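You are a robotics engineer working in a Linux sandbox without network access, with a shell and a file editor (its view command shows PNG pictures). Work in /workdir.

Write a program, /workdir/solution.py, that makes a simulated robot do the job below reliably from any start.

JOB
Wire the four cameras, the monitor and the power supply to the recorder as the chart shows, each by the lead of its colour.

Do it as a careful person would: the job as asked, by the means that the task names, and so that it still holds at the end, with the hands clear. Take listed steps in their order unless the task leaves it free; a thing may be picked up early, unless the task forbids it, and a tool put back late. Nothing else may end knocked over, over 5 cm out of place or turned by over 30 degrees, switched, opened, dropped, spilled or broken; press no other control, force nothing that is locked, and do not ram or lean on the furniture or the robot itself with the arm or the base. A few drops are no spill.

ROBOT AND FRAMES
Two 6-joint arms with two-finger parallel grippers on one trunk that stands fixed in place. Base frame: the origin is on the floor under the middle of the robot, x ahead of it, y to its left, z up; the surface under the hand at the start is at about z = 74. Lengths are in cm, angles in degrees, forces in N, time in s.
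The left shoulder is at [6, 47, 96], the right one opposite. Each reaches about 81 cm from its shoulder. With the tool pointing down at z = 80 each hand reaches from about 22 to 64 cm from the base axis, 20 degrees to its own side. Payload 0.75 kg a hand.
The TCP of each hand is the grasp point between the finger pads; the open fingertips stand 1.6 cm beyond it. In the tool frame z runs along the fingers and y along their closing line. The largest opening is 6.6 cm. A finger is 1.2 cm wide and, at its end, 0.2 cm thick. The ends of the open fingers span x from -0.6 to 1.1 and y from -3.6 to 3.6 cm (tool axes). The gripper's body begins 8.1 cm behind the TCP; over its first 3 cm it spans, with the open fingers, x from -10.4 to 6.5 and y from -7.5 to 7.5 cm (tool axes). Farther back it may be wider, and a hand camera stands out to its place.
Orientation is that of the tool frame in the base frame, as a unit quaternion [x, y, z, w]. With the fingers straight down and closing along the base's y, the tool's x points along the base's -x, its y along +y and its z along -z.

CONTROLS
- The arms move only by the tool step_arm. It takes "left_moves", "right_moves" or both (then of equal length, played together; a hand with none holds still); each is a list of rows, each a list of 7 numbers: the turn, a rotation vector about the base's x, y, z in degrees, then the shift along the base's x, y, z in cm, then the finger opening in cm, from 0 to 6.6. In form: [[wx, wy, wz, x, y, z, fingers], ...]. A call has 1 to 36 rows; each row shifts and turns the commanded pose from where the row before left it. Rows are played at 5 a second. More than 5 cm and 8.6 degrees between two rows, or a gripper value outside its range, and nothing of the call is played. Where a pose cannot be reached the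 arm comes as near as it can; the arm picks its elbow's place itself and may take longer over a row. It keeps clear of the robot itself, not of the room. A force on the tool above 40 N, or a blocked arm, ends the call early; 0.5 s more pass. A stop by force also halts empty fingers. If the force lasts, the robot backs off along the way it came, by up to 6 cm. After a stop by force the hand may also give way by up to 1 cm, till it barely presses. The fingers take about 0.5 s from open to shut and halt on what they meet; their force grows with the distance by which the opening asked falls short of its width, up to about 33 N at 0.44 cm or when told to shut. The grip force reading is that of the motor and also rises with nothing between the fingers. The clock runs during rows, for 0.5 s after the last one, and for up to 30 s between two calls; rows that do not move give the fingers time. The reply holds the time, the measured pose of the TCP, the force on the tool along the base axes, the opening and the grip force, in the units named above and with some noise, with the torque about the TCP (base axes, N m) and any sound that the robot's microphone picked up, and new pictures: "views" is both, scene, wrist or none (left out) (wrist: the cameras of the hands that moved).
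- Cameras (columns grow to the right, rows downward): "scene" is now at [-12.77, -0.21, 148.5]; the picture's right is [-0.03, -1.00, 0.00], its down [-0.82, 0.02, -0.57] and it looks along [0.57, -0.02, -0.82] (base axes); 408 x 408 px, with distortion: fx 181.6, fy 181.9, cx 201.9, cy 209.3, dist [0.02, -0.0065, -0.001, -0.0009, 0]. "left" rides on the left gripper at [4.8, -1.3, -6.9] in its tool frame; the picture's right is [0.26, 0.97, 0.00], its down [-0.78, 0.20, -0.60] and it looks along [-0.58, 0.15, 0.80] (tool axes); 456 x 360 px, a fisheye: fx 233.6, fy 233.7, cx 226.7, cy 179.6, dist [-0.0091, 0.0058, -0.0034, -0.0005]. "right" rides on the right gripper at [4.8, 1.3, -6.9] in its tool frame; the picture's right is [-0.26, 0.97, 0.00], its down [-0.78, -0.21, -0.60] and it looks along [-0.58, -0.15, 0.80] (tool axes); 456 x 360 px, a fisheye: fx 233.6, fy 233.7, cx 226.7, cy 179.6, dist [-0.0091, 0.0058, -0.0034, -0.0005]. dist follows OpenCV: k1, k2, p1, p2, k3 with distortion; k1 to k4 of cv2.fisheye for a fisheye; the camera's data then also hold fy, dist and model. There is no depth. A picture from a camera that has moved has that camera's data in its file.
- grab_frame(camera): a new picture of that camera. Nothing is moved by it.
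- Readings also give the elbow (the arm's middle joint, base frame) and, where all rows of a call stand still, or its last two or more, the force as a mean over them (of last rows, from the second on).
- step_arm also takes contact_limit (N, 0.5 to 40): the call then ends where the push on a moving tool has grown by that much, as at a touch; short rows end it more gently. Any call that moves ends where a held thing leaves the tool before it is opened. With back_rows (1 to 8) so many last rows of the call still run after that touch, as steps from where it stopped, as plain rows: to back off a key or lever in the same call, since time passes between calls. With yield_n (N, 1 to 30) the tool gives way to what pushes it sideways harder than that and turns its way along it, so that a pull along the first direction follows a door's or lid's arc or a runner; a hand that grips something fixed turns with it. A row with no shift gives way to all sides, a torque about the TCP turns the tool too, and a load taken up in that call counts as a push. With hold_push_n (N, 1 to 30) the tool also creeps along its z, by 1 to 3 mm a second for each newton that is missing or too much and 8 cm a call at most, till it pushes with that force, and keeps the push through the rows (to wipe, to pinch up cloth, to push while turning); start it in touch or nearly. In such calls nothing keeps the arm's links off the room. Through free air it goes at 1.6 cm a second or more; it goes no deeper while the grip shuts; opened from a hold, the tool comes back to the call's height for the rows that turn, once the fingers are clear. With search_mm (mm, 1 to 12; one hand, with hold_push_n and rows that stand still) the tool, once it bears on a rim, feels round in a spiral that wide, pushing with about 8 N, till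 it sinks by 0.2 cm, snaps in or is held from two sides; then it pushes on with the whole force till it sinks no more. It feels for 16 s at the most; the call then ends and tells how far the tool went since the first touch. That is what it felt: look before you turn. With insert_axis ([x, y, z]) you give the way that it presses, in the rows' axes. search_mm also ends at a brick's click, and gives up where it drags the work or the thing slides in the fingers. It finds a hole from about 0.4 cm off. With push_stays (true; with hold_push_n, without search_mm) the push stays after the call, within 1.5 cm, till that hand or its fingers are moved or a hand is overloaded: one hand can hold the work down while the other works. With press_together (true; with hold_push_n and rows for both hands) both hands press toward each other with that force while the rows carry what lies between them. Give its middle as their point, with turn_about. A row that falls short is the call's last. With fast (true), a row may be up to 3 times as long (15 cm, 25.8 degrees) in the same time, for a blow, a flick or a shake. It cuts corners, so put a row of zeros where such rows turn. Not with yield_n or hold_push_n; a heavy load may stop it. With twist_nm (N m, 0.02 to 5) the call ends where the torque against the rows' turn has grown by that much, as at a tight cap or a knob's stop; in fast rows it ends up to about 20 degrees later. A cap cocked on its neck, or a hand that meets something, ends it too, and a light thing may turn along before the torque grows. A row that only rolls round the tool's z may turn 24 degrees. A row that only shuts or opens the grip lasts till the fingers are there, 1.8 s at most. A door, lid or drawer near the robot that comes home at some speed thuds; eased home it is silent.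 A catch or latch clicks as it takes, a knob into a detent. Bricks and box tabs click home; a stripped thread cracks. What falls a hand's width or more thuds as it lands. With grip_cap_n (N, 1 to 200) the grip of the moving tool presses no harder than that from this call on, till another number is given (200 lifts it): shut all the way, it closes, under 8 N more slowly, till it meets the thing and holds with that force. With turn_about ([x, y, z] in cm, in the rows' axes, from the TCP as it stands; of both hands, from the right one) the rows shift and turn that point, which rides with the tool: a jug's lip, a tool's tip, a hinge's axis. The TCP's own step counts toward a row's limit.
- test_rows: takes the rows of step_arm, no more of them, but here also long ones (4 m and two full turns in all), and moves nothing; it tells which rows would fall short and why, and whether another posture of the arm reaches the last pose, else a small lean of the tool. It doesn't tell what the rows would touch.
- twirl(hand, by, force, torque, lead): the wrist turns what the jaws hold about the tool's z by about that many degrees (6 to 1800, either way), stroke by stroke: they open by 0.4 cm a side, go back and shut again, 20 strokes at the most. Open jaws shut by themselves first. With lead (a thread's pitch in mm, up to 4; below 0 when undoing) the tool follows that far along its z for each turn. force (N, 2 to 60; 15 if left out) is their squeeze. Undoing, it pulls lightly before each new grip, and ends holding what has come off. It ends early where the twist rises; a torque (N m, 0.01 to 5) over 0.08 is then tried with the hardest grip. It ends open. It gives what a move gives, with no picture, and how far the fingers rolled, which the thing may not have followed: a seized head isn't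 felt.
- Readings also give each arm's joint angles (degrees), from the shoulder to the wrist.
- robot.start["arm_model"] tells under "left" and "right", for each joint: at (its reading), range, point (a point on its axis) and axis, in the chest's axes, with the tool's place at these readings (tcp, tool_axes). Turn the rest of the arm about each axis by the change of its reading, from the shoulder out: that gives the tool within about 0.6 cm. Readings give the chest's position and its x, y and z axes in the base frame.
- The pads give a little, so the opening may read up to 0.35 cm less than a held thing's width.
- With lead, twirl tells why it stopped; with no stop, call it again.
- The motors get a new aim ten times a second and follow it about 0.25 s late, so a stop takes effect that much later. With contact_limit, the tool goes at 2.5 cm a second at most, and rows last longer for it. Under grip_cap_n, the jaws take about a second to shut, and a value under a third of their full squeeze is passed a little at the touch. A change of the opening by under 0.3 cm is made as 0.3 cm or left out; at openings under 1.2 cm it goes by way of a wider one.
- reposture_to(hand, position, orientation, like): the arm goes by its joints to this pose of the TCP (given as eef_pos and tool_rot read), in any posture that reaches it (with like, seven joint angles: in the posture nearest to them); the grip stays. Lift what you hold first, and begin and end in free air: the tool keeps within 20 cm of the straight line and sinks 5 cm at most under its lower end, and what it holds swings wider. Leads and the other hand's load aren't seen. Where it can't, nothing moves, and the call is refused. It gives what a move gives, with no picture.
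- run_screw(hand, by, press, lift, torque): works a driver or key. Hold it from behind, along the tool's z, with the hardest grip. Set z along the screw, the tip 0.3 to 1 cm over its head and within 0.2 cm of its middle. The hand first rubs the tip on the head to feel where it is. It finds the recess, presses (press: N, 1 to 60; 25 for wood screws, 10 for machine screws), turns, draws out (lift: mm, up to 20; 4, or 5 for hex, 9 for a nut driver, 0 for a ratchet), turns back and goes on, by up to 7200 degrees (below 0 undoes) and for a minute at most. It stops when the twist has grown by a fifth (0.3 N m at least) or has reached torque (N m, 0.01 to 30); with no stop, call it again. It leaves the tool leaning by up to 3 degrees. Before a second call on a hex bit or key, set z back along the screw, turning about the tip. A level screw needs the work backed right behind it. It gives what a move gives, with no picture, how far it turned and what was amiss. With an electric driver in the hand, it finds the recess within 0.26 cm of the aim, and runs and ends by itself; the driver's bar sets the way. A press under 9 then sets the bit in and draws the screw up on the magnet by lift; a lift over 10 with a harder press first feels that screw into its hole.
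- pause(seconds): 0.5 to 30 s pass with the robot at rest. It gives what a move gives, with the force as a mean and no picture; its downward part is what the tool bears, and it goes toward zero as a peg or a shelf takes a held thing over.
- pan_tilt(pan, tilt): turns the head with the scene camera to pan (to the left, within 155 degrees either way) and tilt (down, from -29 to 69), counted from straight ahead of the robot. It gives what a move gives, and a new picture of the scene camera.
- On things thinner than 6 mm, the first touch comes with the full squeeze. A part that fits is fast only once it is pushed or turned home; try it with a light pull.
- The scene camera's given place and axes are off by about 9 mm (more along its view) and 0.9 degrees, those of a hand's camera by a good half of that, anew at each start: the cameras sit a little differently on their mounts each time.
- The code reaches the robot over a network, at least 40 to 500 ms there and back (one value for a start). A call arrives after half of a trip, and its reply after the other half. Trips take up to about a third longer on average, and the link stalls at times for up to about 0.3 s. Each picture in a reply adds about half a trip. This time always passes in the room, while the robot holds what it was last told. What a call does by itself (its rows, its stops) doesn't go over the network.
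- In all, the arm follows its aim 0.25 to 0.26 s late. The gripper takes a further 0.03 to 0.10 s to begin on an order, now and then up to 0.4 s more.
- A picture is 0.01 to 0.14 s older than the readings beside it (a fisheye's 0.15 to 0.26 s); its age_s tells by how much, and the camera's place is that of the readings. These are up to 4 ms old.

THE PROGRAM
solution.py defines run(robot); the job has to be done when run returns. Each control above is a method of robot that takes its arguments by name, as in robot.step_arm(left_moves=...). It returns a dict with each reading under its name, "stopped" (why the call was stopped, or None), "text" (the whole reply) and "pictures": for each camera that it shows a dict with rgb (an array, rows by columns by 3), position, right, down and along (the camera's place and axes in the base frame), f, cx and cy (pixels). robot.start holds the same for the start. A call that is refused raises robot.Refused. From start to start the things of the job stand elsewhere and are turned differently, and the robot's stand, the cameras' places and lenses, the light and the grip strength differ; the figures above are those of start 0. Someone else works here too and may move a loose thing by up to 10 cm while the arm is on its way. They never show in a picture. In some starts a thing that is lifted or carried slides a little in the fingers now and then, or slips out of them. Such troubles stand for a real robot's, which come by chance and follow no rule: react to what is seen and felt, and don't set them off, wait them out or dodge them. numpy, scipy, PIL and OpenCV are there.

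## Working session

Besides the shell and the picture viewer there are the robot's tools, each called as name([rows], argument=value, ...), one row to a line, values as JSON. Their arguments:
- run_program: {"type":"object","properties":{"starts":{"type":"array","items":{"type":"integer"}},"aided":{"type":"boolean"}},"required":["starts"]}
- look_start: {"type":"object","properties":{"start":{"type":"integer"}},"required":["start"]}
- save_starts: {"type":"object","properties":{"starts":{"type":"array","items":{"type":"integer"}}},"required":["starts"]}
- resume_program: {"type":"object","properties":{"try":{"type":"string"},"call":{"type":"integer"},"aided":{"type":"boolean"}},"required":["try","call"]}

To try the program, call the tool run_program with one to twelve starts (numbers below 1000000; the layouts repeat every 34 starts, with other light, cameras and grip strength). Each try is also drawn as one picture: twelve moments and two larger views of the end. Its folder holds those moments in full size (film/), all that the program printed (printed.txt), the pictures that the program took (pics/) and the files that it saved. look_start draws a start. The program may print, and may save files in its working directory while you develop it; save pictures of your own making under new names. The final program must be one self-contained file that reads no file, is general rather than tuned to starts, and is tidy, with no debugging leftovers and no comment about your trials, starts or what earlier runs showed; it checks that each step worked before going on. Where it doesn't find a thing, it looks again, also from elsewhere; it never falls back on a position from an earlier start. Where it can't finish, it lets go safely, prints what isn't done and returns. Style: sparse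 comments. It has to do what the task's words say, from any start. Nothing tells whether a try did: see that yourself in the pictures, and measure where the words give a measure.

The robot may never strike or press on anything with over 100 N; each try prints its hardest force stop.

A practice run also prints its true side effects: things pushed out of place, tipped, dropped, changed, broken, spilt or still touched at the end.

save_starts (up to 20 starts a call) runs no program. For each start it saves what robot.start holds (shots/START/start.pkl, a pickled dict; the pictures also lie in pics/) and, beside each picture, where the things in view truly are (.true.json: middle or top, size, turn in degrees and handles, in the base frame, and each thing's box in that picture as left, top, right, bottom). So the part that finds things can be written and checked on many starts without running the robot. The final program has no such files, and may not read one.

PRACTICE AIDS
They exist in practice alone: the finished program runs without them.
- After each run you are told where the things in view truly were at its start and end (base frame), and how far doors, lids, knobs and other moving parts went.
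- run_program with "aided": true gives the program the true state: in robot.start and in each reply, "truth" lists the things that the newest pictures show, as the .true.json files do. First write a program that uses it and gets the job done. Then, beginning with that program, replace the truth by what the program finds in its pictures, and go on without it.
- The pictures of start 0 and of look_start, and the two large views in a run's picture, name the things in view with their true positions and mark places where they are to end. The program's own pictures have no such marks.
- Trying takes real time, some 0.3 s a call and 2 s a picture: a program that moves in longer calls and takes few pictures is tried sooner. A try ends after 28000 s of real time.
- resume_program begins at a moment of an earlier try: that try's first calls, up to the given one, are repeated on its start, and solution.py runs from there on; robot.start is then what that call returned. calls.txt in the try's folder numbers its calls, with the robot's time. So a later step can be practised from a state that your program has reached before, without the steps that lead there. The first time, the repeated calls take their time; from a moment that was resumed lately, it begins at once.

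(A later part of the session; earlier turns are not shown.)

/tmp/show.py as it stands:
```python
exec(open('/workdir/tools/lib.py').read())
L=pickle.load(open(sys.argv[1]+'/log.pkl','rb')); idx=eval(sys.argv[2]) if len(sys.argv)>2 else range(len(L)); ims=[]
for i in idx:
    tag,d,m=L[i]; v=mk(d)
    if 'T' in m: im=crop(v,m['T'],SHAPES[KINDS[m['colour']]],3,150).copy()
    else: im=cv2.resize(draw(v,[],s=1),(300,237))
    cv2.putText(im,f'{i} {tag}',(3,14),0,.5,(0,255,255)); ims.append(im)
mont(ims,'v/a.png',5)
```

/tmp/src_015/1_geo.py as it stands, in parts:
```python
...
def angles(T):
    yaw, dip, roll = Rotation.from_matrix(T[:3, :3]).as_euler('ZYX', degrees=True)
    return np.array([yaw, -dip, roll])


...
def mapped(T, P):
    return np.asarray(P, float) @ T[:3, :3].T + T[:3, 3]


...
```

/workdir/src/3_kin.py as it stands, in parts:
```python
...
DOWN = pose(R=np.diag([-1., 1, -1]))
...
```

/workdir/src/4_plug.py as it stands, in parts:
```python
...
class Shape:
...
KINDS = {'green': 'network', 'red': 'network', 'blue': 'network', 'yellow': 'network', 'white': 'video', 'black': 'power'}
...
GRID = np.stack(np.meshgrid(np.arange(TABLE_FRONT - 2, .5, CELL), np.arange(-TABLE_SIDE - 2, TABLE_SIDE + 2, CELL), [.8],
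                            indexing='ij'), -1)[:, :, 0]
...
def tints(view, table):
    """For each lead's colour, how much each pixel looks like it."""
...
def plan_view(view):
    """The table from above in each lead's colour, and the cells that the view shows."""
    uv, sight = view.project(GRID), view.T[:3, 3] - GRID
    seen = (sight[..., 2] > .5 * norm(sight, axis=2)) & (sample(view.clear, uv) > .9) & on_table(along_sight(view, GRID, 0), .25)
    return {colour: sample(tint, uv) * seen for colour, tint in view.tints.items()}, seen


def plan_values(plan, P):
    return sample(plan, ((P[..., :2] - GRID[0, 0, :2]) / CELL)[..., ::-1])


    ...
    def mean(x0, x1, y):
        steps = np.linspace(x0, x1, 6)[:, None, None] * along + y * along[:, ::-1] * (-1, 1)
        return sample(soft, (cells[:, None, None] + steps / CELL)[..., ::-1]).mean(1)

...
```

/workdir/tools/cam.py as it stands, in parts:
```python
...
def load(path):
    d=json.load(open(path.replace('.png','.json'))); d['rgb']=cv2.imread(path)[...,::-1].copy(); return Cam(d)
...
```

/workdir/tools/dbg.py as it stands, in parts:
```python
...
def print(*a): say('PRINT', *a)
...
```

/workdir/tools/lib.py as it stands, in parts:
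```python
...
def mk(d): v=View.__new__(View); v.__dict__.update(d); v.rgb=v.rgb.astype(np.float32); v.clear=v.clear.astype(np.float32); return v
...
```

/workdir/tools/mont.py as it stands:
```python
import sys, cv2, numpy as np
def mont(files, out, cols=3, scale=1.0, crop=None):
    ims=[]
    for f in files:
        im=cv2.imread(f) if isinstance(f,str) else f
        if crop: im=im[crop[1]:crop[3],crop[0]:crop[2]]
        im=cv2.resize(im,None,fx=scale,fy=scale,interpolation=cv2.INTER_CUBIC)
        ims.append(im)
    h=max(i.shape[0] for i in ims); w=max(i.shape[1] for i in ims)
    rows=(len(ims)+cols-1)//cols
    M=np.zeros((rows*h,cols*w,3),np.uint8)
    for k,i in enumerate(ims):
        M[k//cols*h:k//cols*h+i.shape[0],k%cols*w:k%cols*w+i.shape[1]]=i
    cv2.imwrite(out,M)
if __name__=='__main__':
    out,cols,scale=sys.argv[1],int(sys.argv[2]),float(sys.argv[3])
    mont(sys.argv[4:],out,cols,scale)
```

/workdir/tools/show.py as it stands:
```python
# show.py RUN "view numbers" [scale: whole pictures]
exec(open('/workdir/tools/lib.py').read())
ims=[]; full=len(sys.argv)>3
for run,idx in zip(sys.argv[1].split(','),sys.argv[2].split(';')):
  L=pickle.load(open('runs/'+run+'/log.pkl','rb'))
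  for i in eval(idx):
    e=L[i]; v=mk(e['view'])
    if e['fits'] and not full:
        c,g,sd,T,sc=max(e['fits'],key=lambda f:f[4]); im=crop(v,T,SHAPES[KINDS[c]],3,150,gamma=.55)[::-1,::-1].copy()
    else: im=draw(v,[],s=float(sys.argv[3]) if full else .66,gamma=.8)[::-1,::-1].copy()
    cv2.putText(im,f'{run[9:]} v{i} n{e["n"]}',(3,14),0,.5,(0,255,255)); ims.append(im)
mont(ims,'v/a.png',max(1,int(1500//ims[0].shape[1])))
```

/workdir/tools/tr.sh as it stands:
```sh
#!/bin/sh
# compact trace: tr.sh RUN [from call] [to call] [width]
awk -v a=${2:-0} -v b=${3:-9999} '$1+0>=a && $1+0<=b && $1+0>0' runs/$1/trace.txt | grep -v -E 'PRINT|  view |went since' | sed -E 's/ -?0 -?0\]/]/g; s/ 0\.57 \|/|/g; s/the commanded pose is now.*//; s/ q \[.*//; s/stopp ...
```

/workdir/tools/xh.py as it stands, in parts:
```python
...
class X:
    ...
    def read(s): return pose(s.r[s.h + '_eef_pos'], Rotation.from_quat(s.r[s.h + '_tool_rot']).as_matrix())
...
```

```bash
cd /workdir && python3 tools/show.py 028_start6 '[49,56,64,67,73,74,75,77]' .8; python3 - <<'E'
exec(open('/workdir/tools/lib.py').read())
C=pickle.load(open('runs/028_start6/calls.pkl','rb')); L=pickle.load(open('runs/028_start6/log.pkl','rb')); B=inv(L[70]['bench'])
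for i in range(382,387):
    r=C[i][2]; print(i,C[i][0],len(C[i][1].get('left_moves',[])),mapped(B,r['left_eef_pos']).round(1) if 'left_eef_pos' in r else '',r.get('left_grip_width'),r.get('heard'))
for v in (49,56,64,67,70,72,73,75):
    print(v,[(t['name'][:5]+t['name'][-4:],*mapped(B,t['centre']).round().astype(int).tolist()) for t in L[v]['truth'] if t['name'][:5] in('white','green')])
E
```

```text
382 grab_frame 0  None None
383 step_arm 10 [-16.3  24.8   6.6] 1.87 None
384 step_arm 4 [-16.5  24.3   2.2] 1.87 None
385 step_arm 2 [-16.6  24.4   2. ] 3.38 thud, thud, thud
386 step_arm 6 [-17.1  24.6   8. ] 3.38 None
49 [('greenlead', -23, -3, 0), ('greenplug', -25, 19, 1), ('greenplug', -20, -25, 1), ('whitelead', -22, 6, 0), ('whiteplug', -20, 28, 1), ('whiteplug', -20, -16, 1)]
56 [('greenlead', -25, -4, 0), ('greenplug', -27, 18, 1), ('greenplug', -20, -25, 1), ('whitelead', -22, 7, 0), ('whiteplug', -18, 28, 1), ('whiteplug', -19, -15, 1)]
64 [('greenlead', -30, -19, -20), ('greenplug', -30, -21, -42), ('greenplug', -27, -16, 2), ('whitelead', -26, 9, 0), ('whiteplug', -18, 28, 1), ('whiteplug', -24, -12, 1)]
67 [('greenlead', -30, -16, -20), ('greenplug', -30, -16, -43), ('greenplug', -27, -16, 2), ('whitelead', -27, 7, 0), ('whiteplug', -16, 24, 1), ('whiteplug', -25, -13, 1)]
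70 [('greenlead', -30, -16, -20), ('greenplug', -30, -16, -43), ('greenplug', -27, -16, 2), ('whitelead', -19, 19, 1), ('whiteplug', -4, 32, 4), ('whiteplug', -25, -1, 1)]
72 [('greenlead', -30, -16, -20), ('greenplug', -30, -16, -43), ('greenplug', -27, -16, 2), ('whitelead', -19, 21, 1), ('whiteplug', -4, 33, 5), ('whiteplug', -25, 0, 1)]
73 [('greenlead', -30, -16, -20), ('greenplug', -30, -16, -43), ('greenplug', -27, -16, 2), ('whitelead', -30, 22, -74), ('whiteplug', -48, 33, -73), ('whiteplug', -15, 6, -73)]
75 [('greenlead', -30, -16, -20), ('greenplug', -30, -16, -43), ('greenplug', -27, -16, 2), ('whitelead', -30, 22, -74), ('whiteplug', -48, 33, -73), ('whiteplug', -15, 6, -73)]
```

View /workdir/v/a.png

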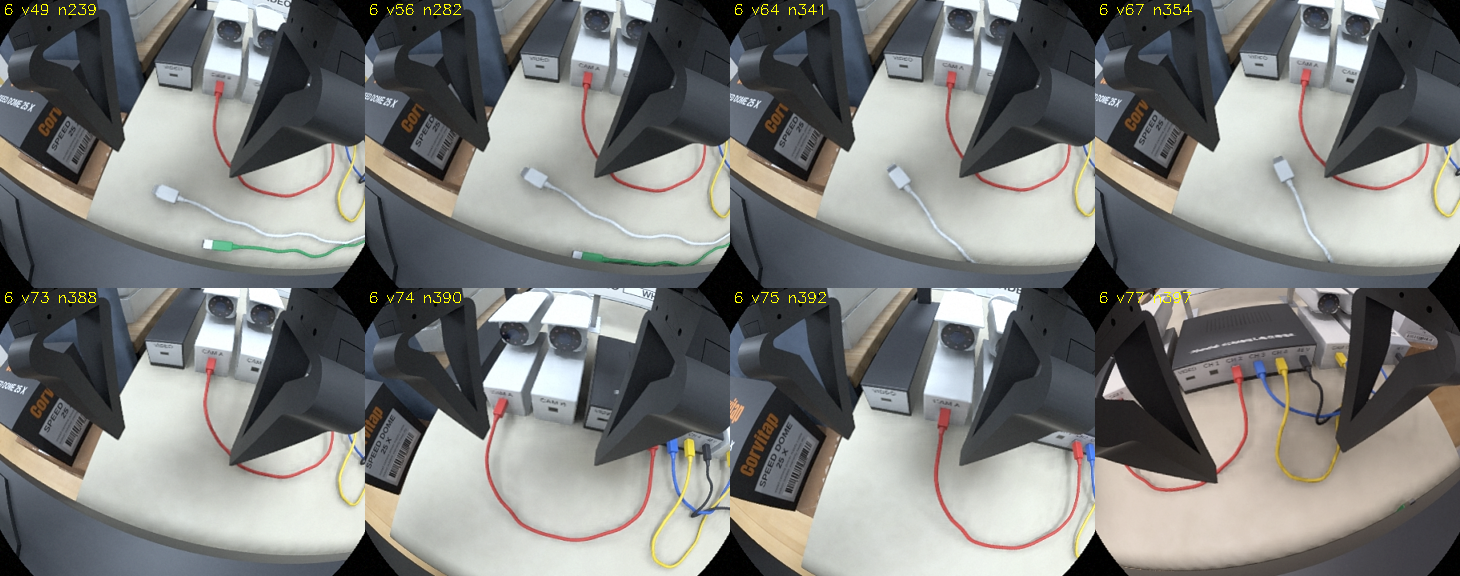

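```bash
cd /workdir && tools/tr.sh 028_start4 354 450 175 | grep -v -E 'survey|direct|== adv' | head -50; python3 tools/show.py 028_start4 '[2,5]+[i for i,e in enumerate(L) if 356<e["n"]<420 and (e["view"]["T"][2,3]>19)][:10]' .8
```

```text
354 680 . heard: snap 2 (right hand): F passed its limit at 40 N (the readings are from after the
354 680 push_home () -> True 0.54 -0.02 0.11 | 0.73 0.02 0.09 | 1.02 0.02 0.07 | 1.17 0.01 0.10!
356 682 plug_in (held 1.29 CH 2 False) -> None
361 692 fit v69 white [-10.18 0.14 0.36 | -66 -5 -1] 0.76 (m 0.83 f 0.75 s 0.00 sur 6) true [-10.1 0.5 0.8] -66 -5
363 695 fit v70 white [-10.46 0.18 0.46 | -54 -4 -0] 0.64 (m 0.63 f 0.68 s 0.00 sh 0.82 sur 2) true [-10.1 0.5 0.8] -66 -5
366 702 fit v71 white [-10.61 1.78 0.90 | 93 -19 74] 0.76 (m 0.62 f 1.00 s 0.02 sur 8) true [-10.1 0.5 0.8] -66 -5
366 702 find (white monitor) -> [-10.61 1.78 0.90 | 93 -19 74]
366 702 cord_hold (74.11 True) -> (<right p20 l19 f0 s-2.6 o2.0> [-10.61 1.78 0.90 | 93 -19 74])
366 702 !! shift (white [-10.61 1.78 0.90 | 93 -19 74] monitor) there is no free place for the white plug
371 714 fit v73 white [-10.14 0.25 0.46 | -66 -4 2] 0.90 (m 0.97 f 0.84 s 0.00 sh 0.64 sur 1) true [-10.1 0.5 0.9] -66 -5
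373 717 fit v74 white [-10.07 0.35 0.43 | -60 -5 11] 0.71 (m 0.79 f 0.74 s 0.00 sh 0.98 sur 10) true [-10.1 0.5 0.8] -66 -5
376 724 fit v75 white [-11.42 -0.48 3.00 | 100 -6 68] 0.81 (m 0.67 f 1.00 s 0.00 sh 0.93 sur 4) true [-10.1 0.5 0.8] -66 -5
376 724 find (white monitor) -> [-11.42 -0.48 3.00 | 100 -6 68]
376 724 cord_hold (67.63 True) -> (<right p5 l19 f0 s-2.6 o2.0> [-11.42 -0.48 3.00 | 100 -6 68])
378 731 fit v76 white [-9.93 -0.09 2.91 | 107 -5 -7] 0.51 (m 0.59 f 0.64 s 0.08 sh 0.54 sur 11) true [-10.1 0.5 0.8] -66 -5
378 731 !! take (<right p5 l19 f0 s-2.6 o2.0> [-11.42 -0.48 3.00 | 100 -6 68] ) the white plug is not where it seemed to be
383 744 fit v78 white [-10.15 0.25 0.48 | -66 -4 -1] 0.90 (m 0.94 f 0.87 s 0.00 sh 0.98 sur 2) true [-10.1 0.4 0.9] -66 -5
385 746 fit v79 white [-10.11 0.30 0.34 | -67 -5 -0] 0.72 (m 0.82 f 0.70 s 0.00 sur 7) true [-10.1 0.5 0.8] -66 -5
388 754 fit v80 white [-10.57 1.34 0.93 | 100 -4 70] 0.76 (m 0.58 f 1.00 s 0.01 sh 0.93 sur 4) true [-10.1 0.5 0.8] -66 -5
388 754 find (white monitor) -> [-10.57 1.34 0.93 | 100 -4 70]
388 754 cord_hold (69.95 True) -> (<right p5 l6 f180 s-2.6 o2.0> [-10.57 1.34 0.93 | 100 -4 70])
390 761 fit v81 white [-10.21 0.22 0.65 | 114 3 1] 0.71 (m 0.72 f 0.80 s 0.00 sur 9) true [-10.1 0.4 0.8] -66 -5
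392 765 fit v82 white [-10.16 0.23 0.61 | 115 3 -2] 0.75 (m 0.69 f 0.81 s 0.00 sur 0) true [-10.1 0.5 0.8] -66 -5
395 771 take (<right p5 l6 f180 s-2.6 o2.0> [-10.57 1.34 0.93 | 100 -4 70] ) -> [-10.16 0.23 0.61 | 115 3 -2] width 1.26 tool [-10.11 0.15 0.61 | 115]
395 771 !! shift (white [-10.57 1.34 0.93 | 100 -4 70] monitor) the grip on the white lead is 1.26 cm wide
403 785 fit v84 white [-10.05 0.22 0.53 | -65 -4 6] 0.88 (m 0.94 f 0.83 s 0.00 sh 0.62 sur 2) true [-10.1 0.4 1. ] -65 -4
405 788 fit v85 white [-10.11 0.06 0.42 | -39 -1 3] 0.66 (m 0.62 f 0.72 s 0.00 sur 1) true [-10.1 0.4 1. ] -65 -4
408 796 fit v86 white [-11.40 -0.31 2.96 | 100 -10 69] 0.74 (m 0.55 f 1.00 s 0.01 sh 0.98 sur 6) true [-10.1 0.4 1. ] -65 -4
408 796 find (white monitor) -> [-11.40 -0.31 2.96 | 100 -10 69]
408 796 cord_hold (68.81 True) -> (<right p20 l26 f0 s-2.6 o2.0> [-11.40 -0.31 2.96 | 100 -10 69])
408 796 !! shift (white [-11.40 -0.31 2.96 | 100 -10 69] monitor) there is no free place for the white plug
413 808 fit v88 white [-10.04 0.24 0.60 | -65 -4 7] 0.85 (m 0.96 f 0.76 s 0.00 sh 0.53 sur 2) true [-10.1 0.4 1. ] -65 -4
415 811 fit v89 white [-9.98 0.24 0.45 | 126 2 -14] 0.72 (m 0.71 f 0.81 s 0.02 sur 6) true [-10.1 0.4 1. ] -65 -4
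415 811 find (white monitor) -> [-9.98 0.24 0.45 | 126 2 -14]
415 811 cord_hold (-13.98 True) -> (<right p20 l-6 f180 s-2.6 o2.0> [-9.98 0.24 0.45 | 126 2 -14])
415 811 !! shift (white [-9.98 0.24 0.45 | 126 2 -14] monitor) there is no free place for the white plug
418 821 fit v90 white [-9.90 0.15 0.29 | -66 1 10] 0.93 (m 0.98 f 0.91 s 0.00 sur 2) true [-10.1 0.4 1. ] -65 -4
423 830 fit v92 white [-9.98 0.27 0.45 | -61 -4 8] 0.77 (m 0.84 f 0.74 s 0.00 sur 4) true [-10.1 0.4 1. ] -65 -4
426 836 fit v93 white [-10.73 0.52 1.60 | 99 -18 71] 0.67 (m 0.51 f 0.96 s 0.04 sur 8) true [-10.1 0.4 1. ] -65 -4
426 836 find (white monitor) -> [-10.73 0.52 1.60 | 99 -18 71]
426 836 cord_hold (70.77 True) -> (<left p5 l0 f0 s0.0 o2.0> [-15.50 25.20 0.30 | -80])
435 852 take (<left p5 l0 f0 s0.0 o2.0> [-15.50 25.20 0.30 | -80] ) -> [-15.39 25.58 0.30 | -80] width 0.30 tool [-15.95 25.32 0.41 | -80 -0 -1]
439 860 shift (monitor) -> None
441 864 fit v96 white [-16.67 12.42 1.67 | -105 2 58] 0.77 (m 0.75 f 0.82 s 0.00 sur 3) true [-16.5 12.7 1.3] -105 0
441 864 find (white monitor) -> [-16.67 12.42 1.67 | -105 2 58]
441 864 cord_hold (57.85 True) -> (<left p5 l0 f180 s0.0 o2.0> [-13.40 27.75 0.30 | -100])
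448 876 take (<left p5 l0 f180 s0.0 o2.0> [-13.40 27.75 0.30 | -100] ) -> [-13.73 26.75 0.30 | -100] width 0.15 tool [-13.56 27.29 0.36 | -100]
448 876 !! shift (white [-16.67 12.42 1.67 | -105 2 58] monitor) the grip on the white lead is 0.15 cm wide
```

View /workdir/v/a.png

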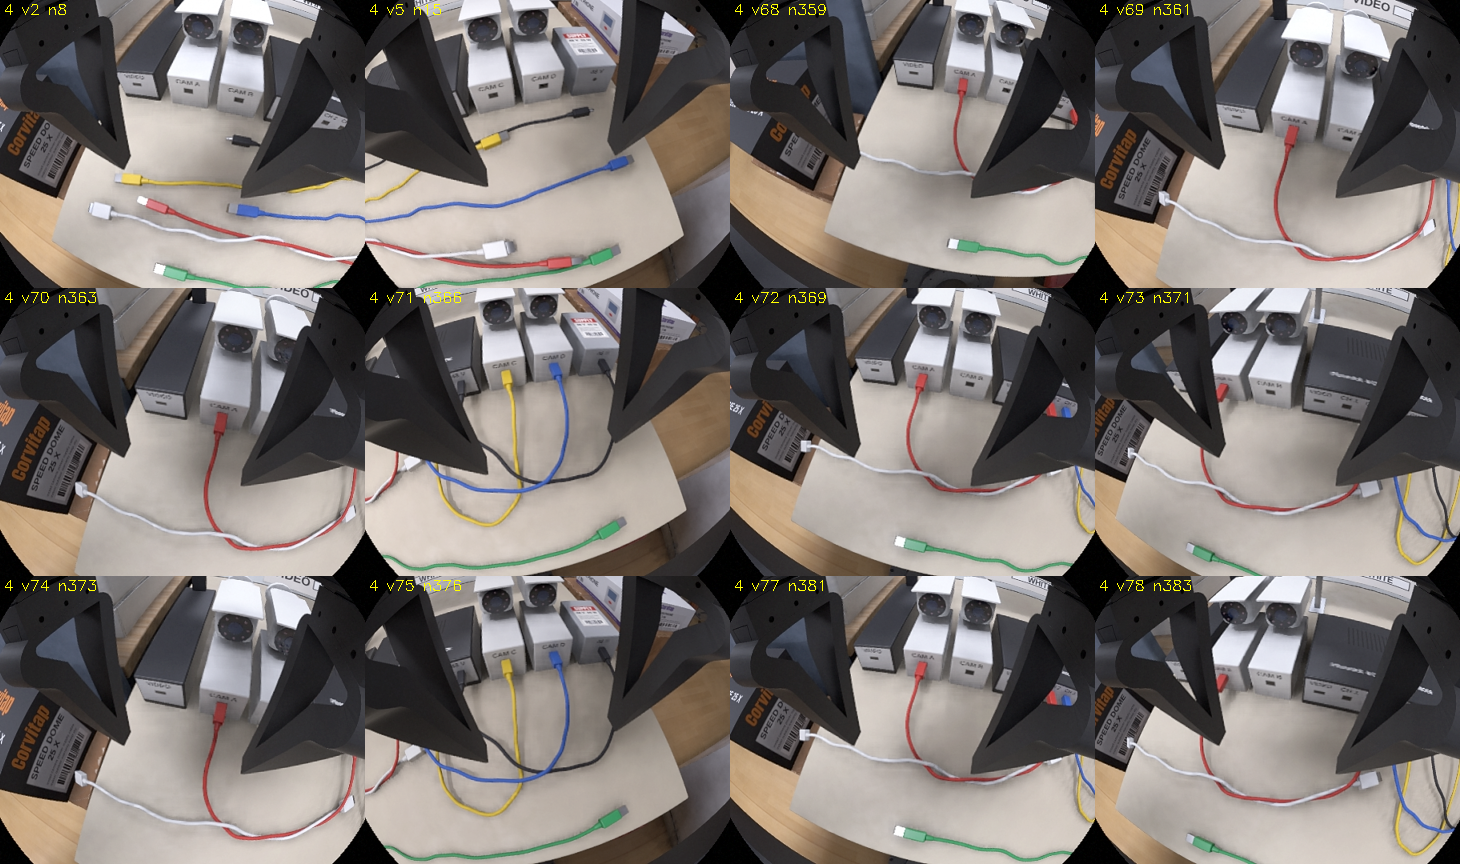

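```bash
cd /workdir
cat /tmp/g.py; sed -n 31,60p tools/lib.py; ls runs | tr '\n' ' '
```

```text
exec(open('tools/lib.py').read())
H=pickle.load(open('/tmp/held.pkl','rb')); ims=[]; errs=[]
for r in H:
    v=mk(r[3]); v.tints=tints(v,r[3]['table']); t0=time.time()
    s,sh=gripped_sighting(v,r[2],r[4]); dt=time.time()-t0
    alt=[gripped_sighting(v,r[2],s.T@facing((x,0,z),rise=a))[0] for x,z,a in ((.5,0,15),(-.4,-.3,-18))]
    tip=lambda T: mapped(T,(SHAPES[KINDS[r[2]]].reach,0,0))
    print(r[0][4:],r[1],r[2],'rise %.0f true'%angles(s.T)[1],r[6],'shows %.1f m %.2f f %.2f'%(sh,s.match,s.filled),(tip(s.T)-tip(r[4]))[::2],'alt',[round(float(norm(tip(a.T)-tip(s.T))),2) for a in alt])
    if r[2]=='black' or r[1] in(16,18,22):
        T=s.T; x,y=v.project(mapped(T,(0,0,0))).astype(int)
        im=draw(v,mapped(T,s.edges[:,:3]),s.agree,s=2.5,gamma=.55); x,y=int(x*2.5),int(y*2.5); im=im[y-110:y+120,x-93:x+93][::-1,::-1].copy()
        cv2.putText(im,'%s v%d'%(r[0][4:],r[1]),(3,14),0,.5,(0,255,255)); ims.append(im)
mont(ims,'v/a.png',8); print(dt)
        for k,h,pic,q,T,w in raw:
            v=View(pic); mask_fingers(v,mounts[h],w); P,n=C.fit(v,h,q,T,mounts[h]); v.T=P@mounts[h]; out.append((k,h,v,P,w,n))
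    return C,mounts,out
def mk(d): v=View.__new__(View); v.__dict__.update(d); v.rgb=v.rgb.astype(np.float32); v.clear=v.clear.astype(np.float32); return v
def truth(st):
    import json
    return {(t['name'],tuple(t['centre'])):t for c in ('scene','left','right') for t in json.load(open(f'/workdir/shots/{st}/pics/000_{c}.true.json'))['things'] if 'plug' in t['name']}.values()
def crop(v,T,sh,s=4,half=170,ok=None,E=None,gamma=.7):
    if E is None: E=sh.edges(mapped(inv(T),v.T[:3,3]))
    im=np.pad(draw(v,mapped(T,E[:,:3]),ok,s=s,gamma=gamma),((half,half),(half,half),(0,0)))
    x,y=np.clip(v.project(T[:3,3]),0,(455,359))*s; x,y=int(x),int(y); return im[y:y+2*half,x:x+2*half]
002_start1 004_start0 005_start0 006_start0 006_start31 006_start4 006_start7 007_start0 008_start34 009_start34 010_start34 011_start34 011_start7 012_start34 013_start34 014_start34 015_start13 015_start27 015_start3 016_start13 017_start13 018_start13 019_start0 019_start10 019_start13 019_start20 019_start21 019_start24 019_start3 019_start31 019_start32 019_start4 019_start6 019_start7 020_start6 021_start6 022_start6 023_start6 024_start6 025_start6 026_start4 027_start4 028_start13 028_start4 028_start6 029_start13 030_start13 031_start6 032_start6 
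```

```bash
cd /workdir && cat > /tmp/o.py <<'E'
exec(open('tools/lib.py').read())
def overlying(top, under):
    """How plainly one lead's plan shows it lying across the other's."""
    cells = GRID[top > .6]
    if not len(cells): return 0
    ways = np.array([(np.cos(a), np.sin(a), 0) for a in np.radians(np.arange(0, 180, 6))])
    best=0
    for reach in (.8, 1.4, 2.2):
        sides = [plan_values(under, cells[:, None] + s * ways) for s in (reach, reach + .5, -reach, -reach - .5)]
        gap = 1 - plan_values(under, cells)
        best=max(best,np.sort(np.min(sides, 0).max(1) * gap)[-3:].mean())
    return best
ims=[]
COL=dict(green=(0,200,0),red=(0,0,255),blue=(255,80,0),yellow=(0,220,255),white=(255,255,255),black=(200,0,200))
for run in sorted(glob.glob('runs/019_*'))+['runs/015_start27']:
    L=pickle.load(open(run+'/log.pkl','rb')); P={c:np.zeros(GRID.shape[:2],np.float32) for c in KINDS}
    first=next(i for i,e in enumerate(L) if e['fits'])
    for e in L[:first]:
        v=mk(e['view'])
        if abs(angles(v.T@inv(e['mount'])@DOWN)[1]+10)>5: continue
        v.tints=tints(v,e['view']['table']); pl,seen=plan_view(v)
        for c in P: P[c][seen]=pl[c][seen]
    t0=time.time(); O={(a,b):overlying(P[a],P[b]) for a in P for b in P if a!=b}
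    print(run[9:],' '.join('%s>%s %.2f'%(*k,v) for k,v in O.items() if v>.25),'%.1fs'%(time.time()-t0))
    im=np.zeros(GRID.shape[:2]+(3,))
    for c in P: im=np.maximum(im,P[c][...,None]*np.array(COL[c]))
    im=im[::-1,::-1].astype(np.uint8).copy(); cv2.putText(im,run[9:],(3,14),0,.5,(0,255,255)); ims.append(im)
mont(ims,'v/a.png',3)
E
python3 /tmp/o.py
```

```text
start0 blue>black 0.52 yellow>black 0.95 white>blue 0.87 black>yellow 1.00 0.4s
start10 white>blue 1.00 0.3s
start13 red>white 0.90 blue>white 0.32 white>red 0.96 white>blue 0.79 0.4s
start20  0.3s
start21 green>white 0.79 blue>red 0.75 black>red 0.30 black>white 0.82 0.4s
start24 yellow>black 0.45 white>red 1.00 0.4s
start3 blue>black 0.70 white>red 1.00 black>blue 0.53 0.4s
start31 green>white 0.71 red>yellow 0.94 red>black 0.35 blue>black 0.67 yellow>red 0.99 yellow>black 0.47 black>red 0.36 black>yellow 0.36 0.4s
start32 green>white 0.29 0.4s
start4 red>green 1.00 red>white 0.62 white>red 1.00 black>green 0.82 black>red 0.33 0.4s
start6 blue>yellow 0.99 blue>white 0.29 blue>black 0.54 yellow>blue 0.94 yellow>black 0.51 white>blue 0.57 white>black 0.72 black>blue 1.00 black>yellow 0.99 0.4s
start7 yellow>red 0.70 yellow>black 0.84 black>yellow 1.00 0.3s
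start27 green>white 0.85 white>green 0.56 white>blue 0.70 black>green 0.49 black>white 0.55 0.4s
```

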